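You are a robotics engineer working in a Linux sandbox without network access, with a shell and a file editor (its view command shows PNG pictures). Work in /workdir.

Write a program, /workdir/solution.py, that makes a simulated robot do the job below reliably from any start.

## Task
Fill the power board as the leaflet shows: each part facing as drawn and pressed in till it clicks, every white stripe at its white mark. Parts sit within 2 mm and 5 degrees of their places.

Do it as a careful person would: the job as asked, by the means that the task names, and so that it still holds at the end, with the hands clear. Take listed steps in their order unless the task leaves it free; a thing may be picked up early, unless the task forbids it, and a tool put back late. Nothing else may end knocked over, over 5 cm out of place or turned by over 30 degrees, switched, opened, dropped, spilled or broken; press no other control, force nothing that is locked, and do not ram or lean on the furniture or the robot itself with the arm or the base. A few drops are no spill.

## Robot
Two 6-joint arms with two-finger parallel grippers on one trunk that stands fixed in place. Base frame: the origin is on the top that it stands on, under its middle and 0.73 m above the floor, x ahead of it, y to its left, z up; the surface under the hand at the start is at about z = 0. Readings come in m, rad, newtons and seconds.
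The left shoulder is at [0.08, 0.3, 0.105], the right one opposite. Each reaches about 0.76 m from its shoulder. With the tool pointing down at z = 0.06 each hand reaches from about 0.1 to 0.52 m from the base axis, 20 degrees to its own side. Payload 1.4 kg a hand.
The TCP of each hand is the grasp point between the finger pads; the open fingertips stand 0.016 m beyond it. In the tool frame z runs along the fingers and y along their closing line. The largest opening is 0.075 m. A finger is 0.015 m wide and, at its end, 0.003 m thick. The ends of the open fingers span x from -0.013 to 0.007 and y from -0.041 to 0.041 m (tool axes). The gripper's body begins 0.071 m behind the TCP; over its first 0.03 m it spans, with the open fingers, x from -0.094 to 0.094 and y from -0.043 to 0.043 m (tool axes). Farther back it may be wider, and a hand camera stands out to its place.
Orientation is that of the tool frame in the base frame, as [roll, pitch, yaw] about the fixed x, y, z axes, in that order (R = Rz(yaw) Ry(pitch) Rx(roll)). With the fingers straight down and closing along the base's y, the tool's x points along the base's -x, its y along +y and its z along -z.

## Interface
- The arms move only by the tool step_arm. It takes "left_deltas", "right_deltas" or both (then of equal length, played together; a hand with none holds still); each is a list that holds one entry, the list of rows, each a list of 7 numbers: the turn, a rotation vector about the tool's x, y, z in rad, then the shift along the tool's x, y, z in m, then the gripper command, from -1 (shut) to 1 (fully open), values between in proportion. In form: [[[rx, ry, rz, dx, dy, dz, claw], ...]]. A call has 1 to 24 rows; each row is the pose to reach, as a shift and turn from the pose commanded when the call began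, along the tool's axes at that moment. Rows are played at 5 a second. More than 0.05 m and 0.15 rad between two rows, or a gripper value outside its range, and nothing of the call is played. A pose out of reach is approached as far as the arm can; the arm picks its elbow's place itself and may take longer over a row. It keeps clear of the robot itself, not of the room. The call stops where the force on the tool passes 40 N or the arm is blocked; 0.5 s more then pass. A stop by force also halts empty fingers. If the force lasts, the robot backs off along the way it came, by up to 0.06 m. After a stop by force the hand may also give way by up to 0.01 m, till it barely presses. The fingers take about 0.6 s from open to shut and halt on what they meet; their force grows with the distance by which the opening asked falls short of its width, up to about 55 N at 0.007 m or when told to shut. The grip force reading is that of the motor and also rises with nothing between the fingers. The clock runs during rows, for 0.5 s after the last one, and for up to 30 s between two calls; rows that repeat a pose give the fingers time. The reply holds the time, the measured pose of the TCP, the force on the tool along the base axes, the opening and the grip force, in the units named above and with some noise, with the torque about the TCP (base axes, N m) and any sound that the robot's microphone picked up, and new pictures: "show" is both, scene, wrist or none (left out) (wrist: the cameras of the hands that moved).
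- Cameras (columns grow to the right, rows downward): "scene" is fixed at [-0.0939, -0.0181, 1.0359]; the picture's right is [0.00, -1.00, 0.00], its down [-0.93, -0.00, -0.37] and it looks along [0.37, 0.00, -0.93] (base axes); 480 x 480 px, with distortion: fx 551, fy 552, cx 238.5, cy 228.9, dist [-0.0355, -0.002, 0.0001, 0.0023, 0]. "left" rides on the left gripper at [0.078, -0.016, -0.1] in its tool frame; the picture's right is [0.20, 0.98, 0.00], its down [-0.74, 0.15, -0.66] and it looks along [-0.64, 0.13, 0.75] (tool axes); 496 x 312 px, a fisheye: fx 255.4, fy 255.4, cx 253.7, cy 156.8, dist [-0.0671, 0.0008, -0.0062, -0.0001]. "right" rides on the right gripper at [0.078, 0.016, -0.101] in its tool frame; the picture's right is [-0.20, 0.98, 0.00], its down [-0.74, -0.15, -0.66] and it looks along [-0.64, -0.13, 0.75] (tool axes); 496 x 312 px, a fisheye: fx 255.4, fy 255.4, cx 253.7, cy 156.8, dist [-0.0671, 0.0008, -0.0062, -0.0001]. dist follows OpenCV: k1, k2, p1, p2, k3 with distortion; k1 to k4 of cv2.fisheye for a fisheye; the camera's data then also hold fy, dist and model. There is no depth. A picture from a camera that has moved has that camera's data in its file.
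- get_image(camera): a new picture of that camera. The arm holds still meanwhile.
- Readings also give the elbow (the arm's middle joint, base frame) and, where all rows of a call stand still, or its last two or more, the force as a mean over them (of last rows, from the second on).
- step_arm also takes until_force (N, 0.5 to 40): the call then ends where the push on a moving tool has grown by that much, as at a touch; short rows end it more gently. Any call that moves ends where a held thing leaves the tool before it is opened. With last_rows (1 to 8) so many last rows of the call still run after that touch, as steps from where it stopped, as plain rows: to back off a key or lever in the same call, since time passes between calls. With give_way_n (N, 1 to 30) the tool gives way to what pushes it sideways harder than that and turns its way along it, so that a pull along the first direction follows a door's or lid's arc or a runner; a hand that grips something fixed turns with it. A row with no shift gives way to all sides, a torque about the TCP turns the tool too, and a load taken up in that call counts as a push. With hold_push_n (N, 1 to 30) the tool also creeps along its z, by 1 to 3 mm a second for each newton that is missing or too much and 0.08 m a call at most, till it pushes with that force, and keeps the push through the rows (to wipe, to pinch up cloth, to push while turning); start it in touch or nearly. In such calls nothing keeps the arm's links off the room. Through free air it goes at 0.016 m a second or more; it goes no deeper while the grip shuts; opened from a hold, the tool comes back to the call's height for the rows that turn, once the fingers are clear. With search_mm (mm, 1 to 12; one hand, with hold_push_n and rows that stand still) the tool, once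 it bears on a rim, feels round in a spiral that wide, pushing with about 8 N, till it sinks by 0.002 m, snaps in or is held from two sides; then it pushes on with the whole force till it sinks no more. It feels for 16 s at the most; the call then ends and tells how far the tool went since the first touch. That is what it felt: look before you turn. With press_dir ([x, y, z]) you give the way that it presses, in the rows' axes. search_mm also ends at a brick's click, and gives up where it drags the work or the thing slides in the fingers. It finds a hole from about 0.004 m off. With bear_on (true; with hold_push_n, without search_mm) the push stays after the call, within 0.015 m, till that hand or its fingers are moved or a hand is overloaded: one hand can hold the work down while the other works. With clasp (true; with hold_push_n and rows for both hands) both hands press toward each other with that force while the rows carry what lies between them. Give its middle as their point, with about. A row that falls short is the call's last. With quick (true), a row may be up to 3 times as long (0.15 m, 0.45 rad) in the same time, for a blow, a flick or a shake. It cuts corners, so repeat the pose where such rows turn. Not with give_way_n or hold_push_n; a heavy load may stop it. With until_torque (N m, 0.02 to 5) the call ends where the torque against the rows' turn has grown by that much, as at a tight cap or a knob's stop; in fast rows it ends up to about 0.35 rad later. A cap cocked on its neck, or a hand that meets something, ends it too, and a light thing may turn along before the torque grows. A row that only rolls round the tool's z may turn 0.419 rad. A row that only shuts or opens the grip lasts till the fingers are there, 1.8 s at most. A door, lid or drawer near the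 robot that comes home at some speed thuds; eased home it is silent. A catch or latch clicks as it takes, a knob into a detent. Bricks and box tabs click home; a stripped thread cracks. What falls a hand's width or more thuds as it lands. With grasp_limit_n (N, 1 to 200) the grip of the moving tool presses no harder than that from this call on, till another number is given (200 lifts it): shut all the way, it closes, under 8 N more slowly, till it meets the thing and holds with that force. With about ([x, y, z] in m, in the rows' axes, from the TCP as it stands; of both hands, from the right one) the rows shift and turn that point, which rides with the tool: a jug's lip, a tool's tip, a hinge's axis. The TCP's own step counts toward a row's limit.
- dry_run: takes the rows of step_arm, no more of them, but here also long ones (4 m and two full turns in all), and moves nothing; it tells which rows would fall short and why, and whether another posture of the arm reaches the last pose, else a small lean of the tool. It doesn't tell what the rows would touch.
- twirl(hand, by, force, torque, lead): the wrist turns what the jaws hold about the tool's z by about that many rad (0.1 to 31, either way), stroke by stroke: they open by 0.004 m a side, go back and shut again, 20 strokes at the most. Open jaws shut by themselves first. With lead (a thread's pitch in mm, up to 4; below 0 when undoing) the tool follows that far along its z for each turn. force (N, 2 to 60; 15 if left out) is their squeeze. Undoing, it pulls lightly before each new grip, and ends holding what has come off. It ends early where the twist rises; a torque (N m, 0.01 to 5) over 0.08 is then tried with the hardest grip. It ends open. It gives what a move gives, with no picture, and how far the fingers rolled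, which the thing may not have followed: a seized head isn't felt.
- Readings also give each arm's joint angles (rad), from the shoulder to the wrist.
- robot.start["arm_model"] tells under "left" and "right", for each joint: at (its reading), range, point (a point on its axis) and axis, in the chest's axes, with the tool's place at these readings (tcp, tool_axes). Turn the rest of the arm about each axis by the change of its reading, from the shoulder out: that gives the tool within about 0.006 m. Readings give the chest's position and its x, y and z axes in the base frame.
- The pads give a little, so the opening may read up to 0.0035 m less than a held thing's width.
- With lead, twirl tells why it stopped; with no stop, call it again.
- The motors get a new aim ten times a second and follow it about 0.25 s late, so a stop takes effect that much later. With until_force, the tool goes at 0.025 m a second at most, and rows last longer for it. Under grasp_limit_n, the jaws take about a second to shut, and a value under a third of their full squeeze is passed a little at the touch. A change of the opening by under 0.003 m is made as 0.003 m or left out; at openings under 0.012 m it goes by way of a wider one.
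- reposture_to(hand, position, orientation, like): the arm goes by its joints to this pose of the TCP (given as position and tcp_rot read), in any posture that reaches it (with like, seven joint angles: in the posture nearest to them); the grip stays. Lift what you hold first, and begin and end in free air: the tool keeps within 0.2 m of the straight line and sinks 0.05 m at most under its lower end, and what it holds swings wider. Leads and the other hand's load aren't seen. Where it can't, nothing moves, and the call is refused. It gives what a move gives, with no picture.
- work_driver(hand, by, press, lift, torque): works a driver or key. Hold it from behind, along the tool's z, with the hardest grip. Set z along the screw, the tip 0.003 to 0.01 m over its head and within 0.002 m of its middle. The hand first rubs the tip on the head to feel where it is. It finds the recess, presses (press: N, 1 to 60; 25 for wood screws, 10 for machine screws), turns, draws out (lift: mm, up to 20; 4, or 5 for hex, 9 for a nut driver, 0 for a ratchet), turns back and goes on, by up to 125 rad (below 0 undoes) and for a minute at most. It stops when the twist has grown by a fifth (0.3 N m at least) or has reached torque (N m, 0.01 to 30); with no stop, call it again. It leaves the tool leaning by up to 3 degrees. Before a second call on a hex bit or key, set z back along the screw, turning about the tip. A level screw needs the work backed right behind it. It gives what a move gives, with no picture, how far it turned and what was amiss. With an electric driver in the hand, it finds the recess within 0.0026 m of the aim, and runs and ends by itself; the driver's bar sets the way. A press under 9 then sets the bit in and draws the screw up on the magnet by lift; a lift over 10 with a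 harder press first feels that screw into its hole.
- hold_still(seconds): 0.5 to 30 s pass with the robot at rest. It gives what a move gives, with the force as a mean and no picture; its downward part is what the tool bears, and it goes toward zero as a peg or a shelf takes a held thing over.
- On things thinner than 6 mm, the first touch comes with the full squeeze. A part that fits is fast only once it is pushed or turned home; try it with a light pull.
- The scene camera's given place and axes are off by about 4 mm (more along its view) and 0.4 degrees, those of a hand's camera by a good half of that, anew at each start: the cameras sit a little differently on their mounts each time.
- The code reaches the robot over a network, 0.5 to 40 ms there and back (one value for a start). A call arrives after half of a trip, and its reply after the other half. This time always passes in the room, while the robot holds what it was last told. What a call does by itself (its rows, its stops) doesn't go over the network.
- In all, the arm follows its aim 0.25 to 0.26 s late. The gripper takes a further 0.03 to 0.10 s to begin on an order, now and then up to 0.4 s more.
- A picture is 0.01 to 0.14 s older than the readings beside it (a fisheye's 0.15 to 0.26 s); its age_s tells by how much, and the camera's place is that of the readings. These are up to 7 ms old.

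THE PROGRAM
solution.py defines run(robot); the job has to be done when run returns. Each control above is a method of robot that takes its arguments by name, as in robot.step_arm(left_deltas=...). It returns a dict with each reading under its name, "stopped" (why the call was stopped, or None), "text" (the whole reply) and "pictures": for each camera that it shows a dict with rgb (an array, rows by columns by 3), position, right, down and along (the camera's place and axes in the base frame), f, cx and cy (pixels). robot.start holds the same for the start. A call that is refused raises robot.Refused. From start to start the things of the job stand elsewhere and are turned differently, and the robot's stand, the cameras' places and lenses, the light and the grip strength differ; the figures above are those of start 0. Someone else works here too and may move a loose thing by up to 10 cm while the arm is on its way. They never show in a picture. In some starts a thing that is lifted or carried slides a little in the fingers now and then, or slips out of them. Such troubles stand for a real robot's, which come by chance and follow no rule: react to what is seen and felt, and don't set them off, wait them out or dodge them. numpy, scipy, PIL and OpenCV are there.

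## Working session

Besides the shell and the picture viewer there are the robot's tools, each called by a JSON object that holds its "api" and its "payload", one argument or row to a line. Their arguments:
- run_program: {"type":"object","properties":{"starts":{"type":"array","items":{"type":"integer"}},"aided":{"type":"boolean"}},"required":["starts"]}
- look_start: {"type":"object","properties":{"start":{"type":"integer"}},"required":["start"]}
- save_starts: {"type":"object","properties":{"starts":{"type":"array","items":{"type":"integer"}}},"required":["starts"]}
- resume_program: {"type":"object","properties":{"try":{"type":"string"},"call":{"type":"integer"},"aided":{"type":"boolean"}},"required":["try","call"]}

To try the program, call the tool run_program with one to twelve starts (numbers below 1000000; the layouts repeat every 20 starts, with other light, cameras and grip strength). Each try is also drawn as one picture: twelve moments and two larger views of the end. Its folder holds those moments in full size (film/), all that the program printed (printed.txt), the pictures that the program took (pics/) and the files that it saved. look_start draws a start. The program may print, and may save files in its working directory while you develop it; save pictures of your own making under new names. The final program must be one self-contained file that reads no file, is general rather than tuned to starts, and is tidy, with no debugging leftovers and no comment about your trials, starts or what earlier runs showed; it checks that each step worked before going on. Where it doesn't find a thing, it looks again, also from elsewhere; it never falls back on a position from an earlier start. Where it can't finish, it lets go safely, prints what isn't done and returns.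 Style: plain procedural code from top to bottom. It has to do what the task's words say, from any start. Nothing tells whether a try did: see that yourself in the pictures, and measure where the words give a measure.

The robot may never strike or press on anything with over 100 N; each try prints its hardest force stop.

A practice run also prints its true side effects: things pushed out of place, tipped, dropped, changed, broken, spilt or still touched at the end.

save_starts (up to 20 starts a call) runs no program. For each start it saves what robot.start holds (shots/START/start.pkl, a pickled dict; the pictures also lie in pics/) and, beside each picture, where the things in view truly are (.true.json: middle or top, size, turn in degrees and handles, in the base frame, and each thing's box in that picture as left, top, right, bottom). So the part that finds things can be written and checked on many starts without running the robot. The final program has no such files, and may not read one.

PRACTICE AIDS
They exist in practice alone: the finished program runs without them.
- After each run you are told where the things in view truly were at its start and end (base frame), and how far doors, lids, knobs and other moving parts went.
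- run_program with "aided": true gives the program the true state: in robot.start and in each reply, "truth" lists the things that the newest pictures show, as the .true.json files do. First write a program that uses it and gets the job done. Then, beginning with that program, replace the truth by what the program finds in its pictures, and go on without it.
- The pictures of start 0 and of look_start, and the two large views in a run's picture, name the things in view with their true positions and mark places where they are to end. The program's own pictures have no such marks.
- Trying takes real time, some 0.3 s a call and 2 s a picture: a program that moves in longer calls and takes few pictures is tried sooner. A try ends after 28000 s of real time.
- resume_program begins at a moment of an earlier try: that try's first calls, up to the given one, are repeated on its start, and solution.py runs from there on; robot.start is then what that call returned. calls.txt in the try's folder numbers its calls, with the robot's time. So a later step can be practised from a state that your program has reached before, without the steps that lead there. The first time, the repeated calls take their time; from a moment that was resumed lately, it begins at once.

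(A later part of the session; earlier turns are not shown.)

```bash
cd /workdir && cat src/15_sight.py src/20_calib.py src/25_room.py
```

```text
# ---------------------------------------------------------------- finding a part's pose in a picture

def prepare(view):
    """Adds to a view how well each pixel fits each paint, and the way its edges run."""
    view.log = np.log(cv2.GaussianBlur(view.rgb, (0, 0), 0.5) + 8)
    tone = np.stack([view.log[..., 0] - view.log[..., 1], view.log[..., 2] - view.log[..., 1], view.log[..., 1]], -1)
    few = tone[::3, ::3].reshape(-1, 3)
    grey = few[(abs(few[:, :2]).max(1) < 0.22) & (few[:, 2] >= np.percentile(few[:, 2], 55))]
    view.tone = tone - np.float32(np.median(grey, 0) if len(grey) > 50 else [0, 0, 4.9])
    width, counts = np.float32([0.04, 0.04, 0.12]), (80, 80, 40)
    cells = np.ravel_multi_index(tuple(np.moveaxis((view.tone / width + (40, 40, 28)).astype(int), -1, 0)), counts, mode="clip")
    usual = ndimage.gaussian_filter(np.bincount(cells.ravel(), minlength=np.prod(counts)).reshape(counts) / cells.size / width.prod(), 0.8)
    view.usual, view.fits = np.log(usual + 0.03).astype(np.float32).ravel()[cells], {}
    smooth = cv2.GaussianBlur(view.log, (0, 0), 0.6)
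    gx, gy = cv2.Sobel(smooth, cv2.CV_32F, 1, 0) / 8, cv2.Sobel(smooth, cv2.CV_32F, 0, 1) / 8
    xx, yy, xy = (gx * gx).sum(-1), (gy * gy).sum(-1), (gx * gy).sum(-1)
    view.grain = cv2.GaussianBlur(np.stack([yy - xx, -2 * xy], -1) / (xx + yy + 0.005)[..., None], (0, 0), 0.7)


def paint_fit(view, paint):
    """The log odds, for each pixel, that it shows this paint."""
    if paint not in view.fits:
        mean, spread = np.float32(PAINTS[paint]).reshape(2, 3)
        odds = -0.5 * (((view.tone - mean) / spread) ** 2).sum(-1) - np.log(15.75 * spread.prod()) - view.usual
        view.fits[paint] = np.clip(odds, -2, 3)
    return view.fits[paint]


def in_sight(view, points):
    """The pixels of points in the camera's frame, and whether nothing known stands before them."""
    pixels = project(view.lens, points)
    return pixels, sample(view.depth, pixels, cv2.INTER_NEAREST) > np.sqrt((points * points).sum(-1)) - 0.002


def likeness(view, model, poses, stride=1):
    """How well the picture shows the part at each of the poses, by colours and by edges, and how much of it is in sight."""
    M = (inverse(view.camera) @ poses).astype(np.float32)
    side = ((inverse(M)[:, :3, 3] - model.middle) @ SIGHT_LINES.T).argmax(1)
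    used = np.flatnonzero(model.skin_shown[np.unique(side)].any(0))[::stride]
    pixels, seen = in_sight(view, carry(M, model.skin[used].astype(np.float32)))
    area, colours = model.skin_shown[:, used][side], 0
    for paint in np.unique(model.paint[used]):
        own = model.paint[used] == paint
        colours += (sample(paint_fit(view, list(PAINTS)[paint]), pixels[:, own]) * area[:, own] * seen[:, own]).sum(1)
    colours, share = colours / area.sum(1).mean(), (area * seen).sum(1) / area.sum(1)
    used = np.flatnonzero(model.edge_shown[np.unique(side)].any(0))[::stride]
    pixels, seen = in_sight(view, carry(M, model.edge[used].astype(np.float32)))
    way = unit(project(view.lens, carry(M, (model.edge + model.along * MM)[used].astype(np.float32))) - pixels)
    grain, length = sample(view.grain, pixels), model.edge_shown[:, used][side]
    edges = grain[..., 0] * (way[..., 0] ** 2 - way[..., 1] ** 2) + grain[..., 1] * 2 * way[..., 0] * way[..., 1]
    return colours / 3 + (edges * length * seen).sum(1) / length.sum(1), share


def nudges(v):
    return pose(Rotation.from_rotvec(v[:, :3]).as_matrix(), v[:, 3:])


def best_near(views, model, start, spread, rounds=5, count=120):
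    """The pose round the start (covariance along the part's axes) that the pictures show best, by drawing and narrowing."""
    trust, mean, scatter = np.linalg.inv(spread), np.zeros(6), spread
    for _ in range(rounds):
        v = mean + now.chance.normal(size=(count, 6)) @ np.linalg.cholesky(scatter).T
        v[0] = mean
        scores = sum(likeness(view, model, start @ nudges(v), 2)[0] for view in views) / len(views) - 0.004 * ((v @ trust) * v).sum(1)
        best = v[np.argsort(-scores)[:count // 10]]
        mean, scatter = best.mean(0), 0.8 * np.cov(best.T) + 0.12 * scatter
    return start @ nudge(mean)


def edge_misses(view, model, M, reach):
    """For the part's edges: how far (pixels) the picture's edges lie from them, how that depends on the pose, and how clear they are."""
    shown = showing_edges(model, inverse(M)[:3, 3])
    points, along = model.edge[shown], model.along[shown]
    pixels, seen = in_sight(view, carry(M, points))
    by_point = pixel_jacobian(view.lens, carry(M, points)) @ M[:3, :3]
    across = unit((by_point @ along[..., None])[..., 0])[:, ::-1] * [1, -1]
    steps = np.arange(-reach - 1, reach + 1.1, 0.5)
    spots = pixels[:, None, None] + steps[:, None, None] * across[:, None, None] + np.array([-1, 0, 1])[:, None] * (across[:, ::-1] * [1, -1])[:, None, None]
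    strip = sample(view.rgb, spots, cv2.INTER_CUBIC).mean(2)
    slope = np.linalg.norm(strip[:, 2:] - strip[:, :-2], axis=-1) / (strip.mean((1, 2))[:, None] + 30)
    tops = (slope[:, 1:-1] >= slope[:, 2:]) & (slope[:, 1:-1] > slope[:, :-2])
    k, n = (tops * np.sqrt(slope[:, 1:-1]) * np.exp(-(steps[2:-2] / reach) ** 2)).argmax(1) + 1, np.arange(len(points))
    miss = steps[k + 1] + 0.5 * np.clip(peak(slope[n, k - 1], slope[n, k], slope[n, k + 1]), -1, 1)
    clear = tops[n, k - 1] * np.clip(slope[n, k] / 0.15 - 0.2, 0, 1) * seen
    return miss, np.einsum("na,nai->ni", across, by_point @ motion_jacobian(points)), clear


def fit_edges(view, model, start, spread, first=None):
    """The part's pose from its edges and from an expected pose; also what the picture alone tells, as information."""
    trust, fitted = np.linalg.inv(spread), start if first is None else first
    for reach in (3, 3, 2, 2, 1.5):
        miss, J, clear = edge_misses(view, model, inverse(view.camera) @ fitted, reach)
        step = np.zeros(6)
        for _ in range(3):
            weight = clear / (1 + ((miss - J @ step) / (0.45 * reach)) ** 2) ** 2 / 0.8 ** 2
            told = J.T * weight @ J
            step = np.linalg.solve(told + trust, J.T * weight @ miss + trust @ gap(fitted, start))
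        fitted = fitted @ nudge(step)
    return fitted, told


# ---------------------------------------------------------------- self-calibration on the board's print
# now.errors: the board's x, y, z and heading; then for each arm six joint offsets, six errors of the camera's mount,
# four of sag and six of the arm's foot.

ARM_ERRORS = {"left": slice(4, 26), "right": slice(26, 48)}
BACKLASH = np.array([0.003, 0.0013, 0.0005, 0.0005, 0.0014, 0.001])
READING_NOISE = np.diag([0.0018] * 3 + [0.0005] * 3) ** 2
USUAL_TORQUES = np.array([7.5, 5.3, 0.4, 0])
MASSES = [(1, 1.3, (0, 0, 0.13)), (2, 0.9, (0.12, 0, 0.05)), (3, 0.45, (0.06, 0, 0.03)), (4, 0.4, (0.03, 0, 0)), (5, 0.7, (0.015, 0, 0.08))]


def usual_errors():
    """The mean and the covariance of now.errors before anything is seen."""
    mean = [[0, 0.007, 0.005, 0, 0, 0] + [0] * 6 + [0.0005, 0, 0.006, 0.006] + [0.0045 * SIDE[hand], -0.015, 0, 0, 0, -0.001] for hand in HANDS]
    arm = np.diag([0.008, 0.009, 0.009, 0.04, 0.035, 0.045] + [0.004] * 3 + [0.002] * 3 + [0.001, 0.0015, 0.003, 0.004]
                  + [0.003, 0.005, 0.002, 0.003, 0.003, 0.002])
    arm[19, 3] = 0.009
    root = block_diag(np.diag([0.012, 0.012, 0.0003, 0.03]), arm, arm)
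    return np.r_[0.34, 0, BOARD_TOP, 0, np.ravel(mean)], root @ root.T


def set_errors(errors):
    now.errors = errors
    now.base = {hand: shift(shoulder(hand)) @ nudge(errors[ARM_ERRORS[hand]][16:]) @ shift(-shoulder(hand)) for hand in HANDS}


def board_pose():
    return pose(turn(now.errors[3] * Z), now.errors[:3])


def weight_torques(hand, q):
    """The torques that the arm's weight puts on its second to fifth joint."""
    frames = links(hand, q)
    axes = [frames[1][:3, 1], frames[2][:3, 1], frames[3][:3, 1], SIDE[hand] * frames[4][:3, 2]]
    moments = np.cumsum([9.81 * mass * carry(frames[k], middle) for k, mass, middle in MASSES[::-1]], 0)[::-1]
    weights = np.cumsum([9.81 * mass for _, mass, _ in MASSES[::-1]])[::-1]
    arms = [moments[j] - weights[j] * frames[j + 1][:3, 3] for j in range(4)]
    return np.array([a[1] * r[0] - a[0] * r[1] for a, r in zip(axes, arms)])


def joint_errors(hand, q):
    """True less read joint angles."""
    errors = now.errors[ARM_ERRORS[hand]]
    return errors[:6] + np.r_[0, errors[12:16] * (weight_torques(hand, q) - USUAL_TORQUES), 0]


def camera_mount(hand):
    return now.mount[hand] @ nudge(now.errors[ARM_ERRORS[hand]][6:12])


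def read_tool(hand):
    return pose(Rotation.from_euler("xyz", now.reading[hand + "_tcp_rot"]).as_matrix(), now.reading[hand + "_position"])


def read_joints(hand):
    """The joint angles, refined by the tool's pose, which is read more finely."""
    q = np.array(now.reading[hand + "_joint angles"])[[0, 1, 3, 4, 5, 6]]
    G, sharpness = tool_pose(hand, q), np.array([1, 1, 1, 6, 6, 6])
    J = jacobian(hand, q, G) * sharpness[:, None]
    return q + np.linalg.solve(J.T @ J + np.eye(6), J.T @ (sharpness * gap(G, now.base[hand] @ read_tool(hand))))


def taut_joints(hand):
    """The read joint angles less the play that the motors have taken up."""
    q = read_joints(hand)
    return q - BACKLASH * np.clip((now.aim[hand] - q) / 0.004, -1, 1)


def true_joints(hand):
    q = taut_joints(hand)
    return q + joint_errors(hand, q)


def true_tool(hand):
    return tool_pose(hand, true_joints(hand))


def expected_camera(hand, q):
    """The camera's pose over the board at these read joint angles, and how it depends on now.errors."""
    angles = q + joint_errors(hand, q)
    camera = tool_pose(hand, angles) @ camera_mount(hand)
    by_joints, J = jacobian(hand, angles, camera), np.zeros((6, len(now.errors)))
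    J[:, ARM_ERRORS[hand]] = np.c_[by_joints, np.eye(6), by_joints[:, 1:5] * (weight_torques(hand, q) - USUAL_TORQUES),
                                   carry_nudge(shift(-shoulder(hand)) @ camera)]
    J[:, :4] = -carry_nudge(shift(-now.errors[:3]) @ camera)[:, [3, 4, 5, 2]]
    return inverse(board_pose()) @ camera, J


def calibrate():
    """Fits now.errors to all the sights of the board."""
    for _ in range(2 if len(now.sights) < 12 else 1):
        trust = np.linalg.inv(now.first_spread)
        pull = trust @ (now.first_errors - now.errors)
        for sight in now.sights:
            camera, J = expected_camera(sight.hand, sight.q)
            blend = np.linalg.inv(np.eye(6) + sight.told @ READING_NOISE)
            miss = sight.told @ gap(camera, sight.camera) + sight.pull
            trust += J.T @ blend @ sight.told @ J
            pull += J.T @ blend @ miss
        now.spread = np.linalg.inv(trust)
        set_errors(now.errors + now.spread @ pull)


def tip_pixel(lens, grey, into, tip):
    """Where the outline of a finger ends, near the pixel at which its tip is expected."""
    start, inner = project(lens, carry(into, np.array([tip, tip - [0.008, 0, 0.012]])))
    steps = np.arange(-9, 9.1, 0.25)
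    pixels = start + 0.2 * (start - inner) + np.stack(np.meshgrid(steps, steps), -1)
    patch = sample(grey, pixels)
    labels = ndimage.label(patch < np.mean(np.percentile(patch, (2, 70))))[0]
    spots = pixels[labels == np.bincount(labels[labels > 0], minlength=1).argmax()]
    along = spots @ unit(start - inner)
    return spots[along > along.max() - 1.5].mean(0)


def find_fingertips(hand, views):
    """Sharpens the camera's mount by where the open fingertips show against the changing ground behind them."""
    lens, into = views[0].lens, inverse(camera_mount(hand))
    tips = np.array([[4.6, side * 39.5 - 0.5 * SIDE[hand], 16.1] for side in (1, -1)]) * MM
    grey = np.percentile([view.grey for view in views], 85, axis=0).astype(np.float32)
    seen, J = carry(into, tips), np.zeros((4, len(now.errors)))
    J[:, ARM_ERRORS[hand]][:, 6:12] = -(pixel_jacobian(lens, seen) @ motion_jacobian(seen)).reshape(4, 6)
    miss = np.ravel([tip_pixel(lens, grey, into, tip) for tip in tips] - project(lens, seen))
    if miss @ np.linalg.solve(J @ now.spread @ J.T + 0.5 ** 2 * np.eye(4), miss) < 25:
        gain = now.first_spread @ J.T @ np.linalg.inv(J @ now.first_spread @ J.T + 0.5 ** 2 * np.eye(4))
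        now.first_errors = now.first_errors + gain @ (miss + J @ (now.errors - now.first_errors))
        now.first_spread = now.first_spread - gain @ J @ now.first_spread
        calibrate()


def place_view(view):
    """Sets the camera's pose of a hand's picture from the joint angles and, where it shows, from the board."""
    camera, J = expected_camera(view.hand, view.q)
    fitted, told, pull, view.marks = register(view, camera, J @ now.spread @ J.T + READING_NOISE)
    if view.marks >= 10:
        now.sights = [s for s in now.sights if s.hand != view.hand or s.marks > view.marks + 5 or abs(s.q - view.q).max() > 0.15]
        now.sights.append(Record(hand=view.hand, q=view.q, camera=fitted, told=told, pull=pull, marks=view.marks))
        calibrate()
    view.camera = board_pose() @ (fitted if view.marks >= 4 else camera)


# ---------------------------------------------------------------- the robot's shape and what it must keep clear of (mm)

FINGER = [(16, -11, 5, 3), (-10, -26, 8, 10), (-35, -56, 8, 19), (-50, -88, 8, 24)]
ARM_BALLS = [(1, 0, 0, 70, 40), (1, 0, 0, 135, 40), (1, 0, 0, 200, 40), (1, 0, 0, 264, 50), (2, 35, 0, 50, 42), (2, 95, 0, 60, 35),
             (2, 145, 0, 60, 33), (2, 195, 0, 60, 33), (2, 245, 0, 60, 43), (3, 35, 0, 35, 38), (3, 74, 0, 55, 38), (4, -5, 0, 0, 38)]
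BENCH = [(-79, 79, -121, 121, 14), (-75.5, 75.5, -111, 111, 21.5), (-61, 61, 106, 121, 25), (-61, 61, -121, -106, 25),
         (-6, 26, 384, 416, 80), (-118, -62, 432, 478, 39), (-55, 75, -470, -340, 44), (-131, -89, -533, -347, 27), (-12, 102, -622, -508, 26)]


def finger_balls():
    """Balls (x, y, z, radius) that fill a finger; y runs outward from its pad."""
    table, balls = np.array(FINGER[::-1], float), []
    for z in (14.5, 11, 7, 2, -4, -11, -19, -28, -38, -49):
        low, high, thick = (np.interp(z, table[:, 0], table[:, k]) for k in (1, 2, 3))
        count = int((high - low) / max(0.8 * thick, 5)) + 1
        balls += [(x, thick / 2, z, thick / 2) for x in np.linspace(low + thick / 2, high - thick / 2, count)]
    return np.array(balls) * MM


FINGER_BALLS = finger_balls()


def hand_balls(hand, opening):
    """Balls that fill the gripper, in the tool's frame."""
    body = [(x, y, -73, 18) for x in (-76, -55, -34, -13) for y in (-25, 0, 25)] + [(-44, 0, -103, 32), (-44, 0, -133, 32), (-74, 0, -95, 20)]
    camera = [(x, -SIDE[hand] * x / 5, -116, 9) for x in (-5, 10, 25, 40, 55)] + [(81, -16 * SIDE[hand], -108, 19)]
    finger = FINGER_BALLS + [0, opening / 2, 0, 0]
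    return np.concatenate([finger, finger * [1, -1, 1, 1], np.array(body + camera) * MM])


def move_balls(M, balls):
    middles = carry(M, balls[:, :3])
    return np.concatenate([middles, np.broadcast_to(balls[:, 3:], middles.shape[:-1] + (1,))], -1)


def arm_balls(hand, q):
    frames, balls = links(hand, q), np.array(ARM_BALLS)
    return np.concatenate([move_balls(frames[k], balls[balls[:, 0] == k, 1:] * MM) for k in (1, 2, 3, 4)], -2)


def block(M, low, high):
    """A box between two corners in the frame M: the pose that leads into its own frame, and its half size."""
    low, high = np.array(low) * MM, np.array(high) * MM
    return inverse(M @ shift((low + high) / 2)), (high - low) / 2


def foot_blocks():
    return [block(shift([0.06, y, 0]), *box) for y in (-0.3, 0.3) for box in (((-40, -100, 0), (40, 100, 22)), ((-45, -45, 0), (55, 45, 140)))]


def fixed_blocks():
    """The table, the robot's feet and mast, and the fittings round the board."""
    level, base = board_pose() @ shift(-now.errors[2] * Z), np.eye(4)
    blocks = [block(base, (-2000, -2000, -500), (2000, 2000, 0)), block(base, (-45, -45, 0), (45, 45, 25)),
              block(base, (-25, -25, 0), (25, 25, 900)), *foot_blocks()]
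    blocks += [block(level, (x0, y0, 0), (x1, y1, top)) for x0, x1, y0, y1, top in BENCH]
    return blocks + [block(level @ pose(turn(0.55 * Y), [0.176, y, 0]), (0, -213, 0), (200, 213, 320)) for y in (-0.57, 0, 0.57)]


def block_distances(balls, blocks):
    """How far each ball (last axis but one) is from the nearest block."""
    flat = np.nan_to_num(balls.reshape(-1, 4).astype(np.float32))
    low, high = flat[:, :3].min(0), flat[:, :3].max(0)
    nearest = np.full(len(flat), 0.1, np.float32)
    for into, half in blocks:
        if (abs(carry(into, (low + high) / 2)) - half - abs(into[:3, :3]) @ (high - low) / 2).max() < 0.1:
            out = abs(np.float32(into[:3, :3]) @ flat[:, :3].T + np.float32(into[:3, 3:])) - np.float32(half[:, None])
            nearest = np.minimum(nearest, np.sqrt((np.maximum(out, 0) ** 2).sum(0)) + np.minimum(out.max(0), 0))
    return (nearest - flat[:, 3]).reshape(balls.shape[:-1])


def ball_distance(a, b):
    """The least distance between two sets of balls, or between those of two stacks."""
    a, b = a.astype(np.float32), b.astype(np.float32)
    squares = (a[..., :3] ** 2).sum(-1)[..., None] + (b[..., :3] ** 2).sum(-1)[..., None, :] - 2 * a[..., :3] @ np.swapaxes(b[..., :3], -1, -2)
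    return (np.sqrt(np.maximum(squares, 0)) - a[..., 3:] - b[..., None, :, 3]).min((-1, -2))


def rough_balls(hand, opening, load=()):
    """Fewer and larger balls round the gripper and its load."""
    finger = np.array([(-3, 2, 9, 9), (-7, 4, -6, 16), (-8, 8, -28, 18), (-35, 8, -30, 18), (-10, 12, -48, 18), (-42, 12, -50, 18),
                       (-72, 12, -52, 18)]) * MM + [0, opening / 2, 0, 0]
    return np.concatenate([finger, finger * [1, -1, 1, 1], hand_balls(hand, opening)[2 * len(FINGER_BALLS):], np.reshape(load, (-1, 4))])


def width_of(hand):
    return now.reading[hand + "_width"]


def body_balls(hand, q, opening=None):
    tool = rough_balls(hand, width_of(hand) if opening is None else opening, load_balls(hand))
    return np.concatenate([arm_balls(hand, q), move_balls(tool_pose(hand, q), tool)], -2)


def self_room(hand, arm, tool):
    """The room between the hand and its own upper arm."""
    return ball_distance(arm[..., :4, :], np.concatenate([arm[..., 10:, :], tool], -2)) - 0.01


def clearance(hand, q, blocks, other=None, opening=None):
    """The room round the arm at each set of joint angles. The robot's own parts count as 1 cm larger."""
    balls = body_balls(hand, q, opening)
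    room = np.minimum(block_distances(balls[..., 2:, :], blocks).min(-1), self_room(hand, balls[..., :12, :], balls[..., 12:, :]))
    return room if other is None else np.minimum(room, ball_distance(balls, other) - 0.01)


def within_limits(q, margin=0.05):
    return ((q > LIMITS[:, 0] + margin) & (q < LIMITS[:, 1] - margin)).all(-1)


def way_is_free(hand, path, blocks, other, ends):
    """Whether the arm keeps 2 cm clear along the path, or nearly as much as its ends have, near them."""
    fine = np.concatenate([np.linspace(a, b, int(abs(b - a).max() / 0.07) + 2) for a, b in zip(path, path[1:])])
    needed = np.minimum.reduce([np.minimum(room - 0.003 + 0.05 * abs(fine - q).max(1), 0.02) for q, room in ends])
    return all((clearance(hand, fine[k::4], blocks, other) > needed[k::4]).all() for k in (2, 0, 1, 3) if len(fine) > k)


def find_way(hand, goal, blocks):
    """A path of joint angles to the goal, straight or by way of one or two other postures; None where there is none."""
    start, other = true_joints(hand), body_balls(OTHER[hand], true_joints(OTHER[hand]))
    ends = [(q, clearance(hand, q, blocks, other)) for q in (start, goal)]
    if way_is_free(hand, [start, goal], blocks, other, ends):
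        return [goal]
    count = 500
    scatter = now.chance.normal(size=(count, 1, 6)) * now.chance.uniform(0.05, 0.6, (count, 1, 1)) * [0.7, 1, 1, 1, 0.7, 0.7]
    shares = np.sort(now.chance.uniform(-0.3, 1.3, (count, 2, 1)).clip(0, 1), 1)
    vias = start + shares * (goal - start) + scatter
    vias = vias[within_limits(vias).all(1)]
    vias = vias[(clearance(hand, vias, blocks, other) > 0.02).all(1)]
    lengths = [sum(np.linalg.norm(b - a) for a, b in zip([start, *via], [*via, goal])) for via in vias]
    return next(([*via, goal] for via in vias[np.argsort(lengths)] if way_is_free(hand, [start, *via, goal], blocks, other, ends)), None)


def depth_image(view, balls, blocks):
    """For each pixel, how far away the nearest of the balls and blocks is; zero outside the lens's circle."""
    height, width = view.rgb.shape[:2]
    lines = rays(view.lens, np.stack(np.meshgrid(np.arange(0.5, width, 2), np.arange(0.5, height, 2)), -1)).reshape(-1, 3)
    depth = np.where(lines[:, 2] > 0.5, 9, 0).astype(np.float32)
    for into, half in blocks:
        M = into @ view.camera
        pace = np.float32(M[:3, :3] @ lines.T + 1e-9)
        a, b = np.float32(-half - M[:3, 3])[:, None] / pace, np.float32(half - M[:3, 3])[:, None] / pace
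        enter, leave = np.minimum(a, b).max(0), np.maximum(a, b).min(0)
        depth = np.where((enter < leave) & (enter > 0), np.minimum(depth, enter), depth)
    depth = cv2.resize(depth.reshape(height // 2, width // 2), (width, height), interpolation=cv2.INTER_NEAREST)
    nearest, middles = np.full_like(depth, 9), carry(inverse(view.camera), balls[:, :3])
    ranges = np.linalg.norm(middles, axis=1)
    for k in np.argsort(-ranges):
        if ranges[k] > 2 * balls[k, 3] + 0.02 and middles[k, 2] > 0.35 * ranges[k]:
            radius = view.lens["f"] * np.arcsin(balls[k, 3] / ranges[k]) * (1.1 + 0.15 * (1 - middles[k, 2] / ranges[k])) + 2.5
            cv2.circle(nearest, np.round(project(view.lens, middles[k])).astype(int), int(radius), float(ranges[k]), -1)
    return np.minimum(depth, nearest)
```

```bash
cd /workdir && cat src/30_motion.py src/40_things.py
```

```text
# ---------------------------------------------------------------- motion

# How far an aim must lead a moving joint (mrad): friction, friction per N m of load, offset, offset per N m; and the doubt of each.
LEADS = np.array([[5, 0, 0, 0], [5.5, 2.2, 0, 0], [5, 2.1, 0, -0.8], [11, 4, 0, 0], [12, 8, 0, 0], [12, 0, 0, 0]]) * MM
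LEAD_DOUBTS = np.array([[2, 0, 1, 0], [3, 0.6, 2, 0.6], [3, 0.6, 2, 0.8], [3, 6, 2, 6], [4, 8, 2, 8], [4, 0, 2, 0]]) * MM
STIFFNESS = np.array([80, 80, 80, 10, 10, 10])
WIDEST = 0.075


def note(reply):
    now.reading, now.clicks = reply, now.clicks + ("snap" in reply["text"])
    return reply


def check_loads():
    """Raises InterruptedError where a held thing has left the fingers."""
    for hand, thing in now.held.items():
        if thing and width_of(hand) < 0.5 * now.gripped[hand]:
            now.held[hand] = None
            lose(thing)
            raise InterruptedError(f"the {thing.kind} has slipped out of the fingers")


def play(aims, opening=None, **options):
    """Commands the hands through rows of joint angles; aims and opening are keyed by hand. Returns why it stopped."""
    now.opening.update(opening or {})
    count, first = max(len(rows) for rows in aims.values()), 0
    aims = {hand: np.array([rows[min(i, len(rows) - 1)] for i in range(count)]) for hand, rows in aims.items()}
    while first < count:
        deltas, last = {}, min(first + 24, count)
        for hand, rows in aims.items():
            origin, claw = tool_pose(hand, now.aim[hand]), float(np.clip(2 * now.opening[hand] / WIDEST - 1, -1, 1))
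            deltas[hand] = [gap(origin, G).tolist() + [claw] for G in tool_pose(hand, rows[first:last])]
            last = min([last] + [first + i for i, row in enumerate(deltas[hand]) if np.linalg.norm(row[:3]) > 2.5])
        try:
            reply = note(now.robot.step_arm(**{hand + "_deltas": [rows[:last - first]] for hand, rows in deltas.items()}, **options))
        except now.robot.Refused as refusal:
            return str(refusal)
        trouble = reply["stopped"] or ("out of reach" if "out of reach" in reply["text"] else None)
        for hand, rows in aims.items():
            now.aim[hand] = read_joints(hand) if trouble else rows[last - 1]
            now.sure[hand] &= not trouble and "hold_push_n" not in options
        check_loads()
        if trouble:
            return trouble
        first = last
    return None


def spaced(hand, path, shift_step, turn_step):
    """Rows along a path of joint angles, no farther apart than the steps."""
    fine = np.concatenate([np.linspace(a, b, 12, endpoint=False) for a, b in zip(path, path[1:])] + [path[-1:]])
    G = tool_pose(hand, fine)
    D = inverse(G[:-1]) @ G[1:]
    turned = np.arccos(np.clip((np.trace(D[:, :3, :3], axis1=1, axis2=2) - 1) / 2, -1, 1))
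    steps = np.maximum.reduce([np.linalg.norm(D[:, :3, 3], axis=1) / shift_step, turned / turn_step,
                               abs(np.diff(fine, axis=0)).max(1) / (1.2 * turn_step)])
    along = np.r_[0, np.cumsum(steps + 1e-9)]
    pace = np.r_[0.5, np.ones(max(int(along[-1] - 0.3), 0)), 0.6, 0.2]
    wanted = np.cumsum(pace) / pace.sum() * along[-1]
    return np.stack([np.interp(wanted, along, fine[:, j]) for j in range(6)], -1)


def lead_terms(hand, q, way):
    torques = np.r_[0, weight_torques(hand, q), 0]
    return np.stack([way, way * abs(torques), np.ones(6), torques], -1)


def leads(hand, q, way):
    """How far the aims must lie beyond the joints to move them this way, as learnt from the latest moves."""
    terms = lead_terms(hand, q, way)
    expected = (terms * LEADS).sum(1)
    for j in range(6):
        moves = [move for move in now.moves[hand][-80:] if move.telling[j]]
        if moves:
            F, places = np.array([terms[j]] + [move.terms[j] for move in moves]), np.array([q] + [move.q for move in moves])
            near = np.exp(-((places[:, None] - places) ** 2).sum(-1) / 0.4 ** 2)
            K = F * LEAD_DOUBTS[j] ** 2 @ F.T + 0.0025 ** 2 * (near * (1 + np.outer(F[:, 0], F[:, 0])) + 1.5 * np.eye(len(F)))
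            expected[j] += K[0, 1:] @ np.linalg.solve(K[1:, 1:], [move.strain[j] for move in moves] - F[1:] @ LEADS[j])
    return expected


def follow(hand, path, shift_step, turn_step, rest, free=True, **options):
    """Makes the true joint angles follow the path, leading each joint by its friction. Returns why it stopped."""
    start, read = true_joints(hand), read_joints(hand)
    rows = spaced(hand, np.array([start, *path]), shift_step, turn_step)
    steps = np.diff(np.r_[[start], rows], axis=0)
    errors = np.linspace(joint_errors(hand, read), joint_errors(hand, rows[-1]), len(rows) + 1)[1:]
    lead = np.where(steps > 0, *[leads(hand, rows[-1], way * np.ones(6)) + way * BACKLASH for way in (1, -1)])
    aims = np.where(abs(rows - start).max(0) > 0.001, rows - errors + lead, now.aim[hand])
    aims = list(np.clip(aims, LIMITS[:, 0] + 0.003, LIMITS[:, 1] - 0.003))
    trouble = play({hand: aims + aims[-1:] * rest}, **options)
    if free and now.sure[hand] and not trouble:
        q, way = read_joints(hand), np.sign(steps[-1])
        telling = ((q - read) * way > 0.006) & (steps[-3:].sum(0) * way > 0.006)
        now.moves[hand].append(Record(q=q, terms=lead_terms(hand, q, way), strain=now.aim[hand] - q, telling=telling))
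    return trouble


def travel(hand, goal, rest=3):
    """Moves the arm briskly through free air to these true joint angles. Tells whether it got there."""
    for attempt in range(3):
        if not now.sure[hand]:
            set_aim(hand)
        path = find_way(hand, goal, all_blocks())
        if path is not None and not follow(hand, path, 0.07 / (1 + attempt), 0.28 / (1 + attempt), rest, quick=True):
            return True
    return False


def line(A, B, count=5):
    """Poses along the straight way from A to B."""
    v = gap(A, B)
    return np.array([A @ nudge(v * k / count) for k in range(1, count + 1)])


def glide(hand, G, step=0.012, rest=3, **options):
    """Moves the tool straight to the true pose G."""
    path = joints_for(hand, line(true_tool(hand), G))
    path = path[np.isfinite(path).all(1)]
    return follow(hand, path, step, 0.07, rest, **options) if len(path) else "out of reach"


def miss_of(hand, G, weights=(0.02, 0.02, 0.03, 1, 1, 1)):
    """How far the tool is from the pose G; a turn counts by what it does a little way off."""
    return np.linalg.norm(gap(true_tool(hand), G) * weights)


def settle(hand, G, tolerance=0.001, weights=(0.02, 0.02, 0.03, 1, 1, 1), tries=5):
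    """Works off what friction has left between the tool and the pose G. Joints move in small jerks, so it stirs as few as will do."""
    for _ in range(tries):
        q, here = true_joints(hand), true_tool(hand)
        miss, J = gap(here, G) * weights, jacobian(hand, q, here) * np.array(weights)[:, None]
        choices = []
        for moving in np.stack(grid(*[(0, 1)] * 6), -1):
            step = np.linalg.solve((J * moving).T @ (J * moving) + 0.02 ** 2 * np.eye(6), (J * moving).T @ miss)
            if (abs(step) >= 0.003 * moving).all() and within_limits(q + step, 0.015):
                choices.append((((miss - J @ step) ** 2).sum() + ((J * moving * 0.0025) ** 2).sum() + ((0.03 * step) ** 2).sum(), step))
        step = min(choices, key=lambda choice: choice[0])[1] if choices else np.zeros(6)
        if np.linalg.norm(miss) < tolerance or not step.any() or follow(hand, [q + step], 0.02, 0.1, 0):
            break
    return miss_of(hand, G, weights) < 2 * tolerance


def push(hand, point, force, rows=5):
    """Bears on what the tool touches at the point with this force, by straining each joint as much as that takes."""
    q = read_joints(hand)
    strain = jacobian(hand, true_joints(hand), shift(point))[3:].T @ force / STIFFNESS
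    way = np.clip(strain / 0.01, -1, 1) * [1, 1, 1, 0, 0, 0]
    aim = np.clip(q + strain + leads(hand, q, way), LIMITS[:, 0] + 0.003, LIMITS[:, 1] - 0.003)
    count = max(rows, int(abs(aim - now.aim[hand]).sum() / 0.1) + 1)
    return play({hand: [*np.linspace(now.aim[hand], aim, count + 1)[1:], aim]})


def grip(hand, opening):
    """Opens or shuts the fingers and gives the width that they come to."""
    play({hand: [now.aim[hand]] * 3}, {hand: opening})
    return width_of(hand)


def set_aim(hand):
    """Gives the arm an absolute aim where it stands, so that what it is commanded is known again."""
    q = np.clip(read_joints(hand), LIMITS[:, 0] + 0.02, LIMITS[:, 1] - 0.02)
    G = inverse(now.base[hand]) @ tool_pose(hand, q)
    try:
        note(now.robot.reposture_to(hand=hand, position=G[:3, 3].tolist(), orientation=Rotation.from_matrix(G[:3, :3]).as_euler("xyz").tolist()))
        now.aim[hand], now.sure[hand] = q, True
    except now.robot.Refused:
        pass


def robot_balls(view):
    """The balls of both arms, those of the picture's own hand placed by its camera."""
    sets = [arm_balls(hand, true_joints(hand)) for hand in HANDS if hand != view.hand]
    return np.concatenate(sets + [move_balls(tool_in(view, hand), hand_balls(hand, width_of(hand))) for hand in HANDS])


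def tool_in(view, hand):
    return view.camera @ inverse(camera_mount(hand)) if hand == view.hand else true_tool(hand)


def pose_in(view, thing):
    return tool_in(view, thing.hand) @ thing.pose if thing.hand else pose_of(thing)


def blocks_in(view, but=None):
    return [b for thing in now.things if thing is not but for b in thing_blocks(thing, pose_in(view, thing))]


def make_view(name, picture):
    view = Record(hand=name, lens=now.lens[name], marks=0, rgb=picture["rgb"].astype(np.float32))
    view.grey = view.rgb[..., :2].mean(-1)
    if name == "scene":
        view.camera = given_place(picture) if now.scene is None else board_pose() @ now.scene
    else:
        view.q, view.camera = taut_joints(name), true_tool(name) @ camera_mount(name)
    view.free = np.float32(depth_image(view, robot_balls(view), blocks_in(view)) > 5)
    if name != "scene":
        place_view(view)
    view.balls = robot_balls(view)
    prepare(view)
    return view


def look(name):
    return make_view(name, now.robot.get_image(camera=name)["pictures"][name])


def begin(robot):
    now.robot, now.reading, now.sights, now.scene, now.clicks = robot, robot.start, [], None, 0
    now.opening, now.sure, now.held = dict.fromkeys(HANDS, WIDEST), dict.fromkeys(HANDS, False), dict.fromkeys(HANDS)
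    now.moves, now.gripped, now.clear = {hand: [] for hand in HANDS}, {}, {}
    now.chance, now.things, now.lost, now.unseen = np.random.default_rng(0), [], [], []
    now.first_errors, now.first_spread = usual_errors()
    now.spread = now.first_spread
    set_errors(now.first_errors)
    pictures = robot.start["pictures"]
    now.lens = {name: {key: picture[key] for key in ("f", "fy", "cx", "cy", "dist", "model")} for name, picture in pictures.items()}
    now.aim = {hand: read_joints(hand) for hand in HANDS}
    now.mount = {hand: inverse(read_tool(hand)) @ given_place(pictures[hand]) for hand in HANDS}
    for hand in HANDS:
        own = Record(lens=now.lens[hand], rgb=pictures[hand]["rgb"], camera=now.mount[hand])
        now.clear[hand] = cv2.erode(np.float32(depth_image(own, hand_balls(hand, WIDEST), []) > 5), np.ones((25, 25)), borderValue=0)


# ---------------------------------------------------------------- what is known of the things on the bench

# The parts in the leaflet's order, with the place (mm, board frame) of the middle of each one's underside.
PLACES = [("fuse", (-34, -13, 3.5)), ("fuse", (-61, -13, 3.5)), ("relay", (-53, 87, 0)), ("relay", (-53, 44, 0)),
          ("terminal block", (-55, -78, 0)), ("choke", (-2, 8, 0)), ("transformer", (-4, 75, 0)), ("control card", (-8, -66, 3.5)),
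          ("rectifier", (49, -72, 0)), ("capacitor", (49, 83, 0)), ("capacitor", (49, 38, 0)), ("capacitor", (49, -7, 0))]
SOCKETS = [((x - 7, y - 5.5, 0), (x + 7, y + 5.5, 13.5)) for x in (-34, -61) for y in (-29, 3)] + [((-13, -97.5, 0), (-3, -34.5, 11))]


def place_pose(place):
    return board_pose() @ shift(np.array(PLACES[place][1]) * MM)


def new_thing(kind, P):
    return Record(kind=kind, model=model_of(kind), pose=inverse(board_pose()) @ P, hand=None, place=None, failures=[],
                  odds=np.zeros(len(flips_of(kind))))


def pose_of(thing):
    """A thing's pose in the base frame. thing.pose is given in the frame of the hand that holds it, else of the board."""
    return (true_tool(thing.hand) if thing.hand else board_pose()) @ thing.pose


def middle_of(thing):
    return carry(pose_of(thing), thing.model.middle)


def load_balls(hand):
    thing = now.held[hand]
    if thing is None:
        return []
    half = (thing.model.high - thing.model.low) / 2
    radius = min(half.min() + 0.002, 0.012)
    spots = np.stack(grid(*[np.linspace(-1, 1, int(h / radius + 0.8)) * max(h - 0.7 * radius, 0) for h in half]), -1)
    return move_balls(thing.pose, np.c_[thing.model.middle + spots, np.full(len(spots), radius)])


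def thing_blocks(thing, P):
    """Boxes round a thing at the pose P."""
    main = [points for _, points in SHAPES[thing.kind] if np.ptp(points, axis=0).min() > 1.5 or np.ptp(points, axis=0).max() > 30]
    return [block(P, points.min(0), points.max(0)) for points in (main if len(main) <= 3 else [np.concatenate(main)])]


def all_blocks(but=None):
    blocks = fixed_blocks() + [block(board_pose(), *corners) for corners in SOCKETS] + now.unseen
    return blocks + [b for thing in now.things if thing is not but and not thing.hand for b in thing_blocks(thing, pose_of(thing))]


def spread_about(model, P, angles, shifts):
    """The covariance along a part's axes of doubts that are given along the base's axes, about the part's middle."""
    A = carry_nudge(shift(-carry(P, model.middle)) @ P)
    return A @ np.diag(np.r_[np.broadcast_to(angles, 3), np.broadcast_to(shifts, 3)] ** 2) @ A.T


def resting_turns(kind):
    """The ways in which a part can lie, the usual one first."""
    if kind == "fuse":
        return np.eye(3)[None]
    if kind == "capacitor":
        return np.concatenate([turns(0, np.pi / 2) @ turns(2, np.arange(12) * np.pi / 6), turns(0, np.array([0, np.pi]))])
    tips = {"transformer": (-139, 139, -92, 92), "choke": (-95, 95)}.get(kind, (-90, 90))
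    return np.concatenate([turns(1, np.radians([*tips, 0, 180])), turns(0, np.radians([90, -90]))])


def resting_poses(kind, rests, headings, spots):
    """A part's poses for every rest, heading and spot (a point under its middle)."""
    model = model_of(kind)
    r, h, s = grid(np.arange(len(rests)), headings, np.arange(len(spots)))
    body = model.corners[model.corners[:, 2] >= 0] - model.middle
    R = turns(2, h) @ rests[r]
    return pose(R, spots[s] - R @ model.middle - (rests[:, 2] @ body.T).min(1)[r, None] * Z)


def joint_likeness(views, model, poses, stride=1):
    """The mean likeness over the pictures that have the part in sight."""
    scores, shares = np.array([likeness(view, model, poses, stride) for view in views]).swapaxes(0, 1)
    return scores.sum(0) / np.maximum(shares.mean(1).sum(), 0.8)


def locate(views, kind, spot, reach, rests):
    """The likeness and the pose of a part that lies near the spot."""
    model = model_of(kind)
    steps = np.arange(-reach, reach + 0.001, max(0.14 * model.size, 0.005) if kind != "fuse" else 0.004)
    spots = spot + np.stack(grid(steps, steps, [0]), -1)
    poses = resting_poses(kind, rests, np.arange(12 if kind == "fuse" else 24) * np.pi / 12, spots)
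    scores = np.concatenate([joint_likeness(views, model, some, 4) for some in np.array_split(poses, len(poses) // 1500 + 1)])
    found = []
    for _ in range(5):
        P = poses[scores.argmax()]
        scores[np.einsum("nij,ij->n", poses[:, :3, :3], P[:3, :3]) > 2.7] -= 0.3
        P = best_near(views, model, P, spread_about(model, P, (0.08, 0.08, 0.12), (0.003, 0.003, 0.003)), 4, 80)
        found.append((joint_likeness(views, model, P[None])[0], P))
    return max(found, key=lambda pair: pair[0])
```

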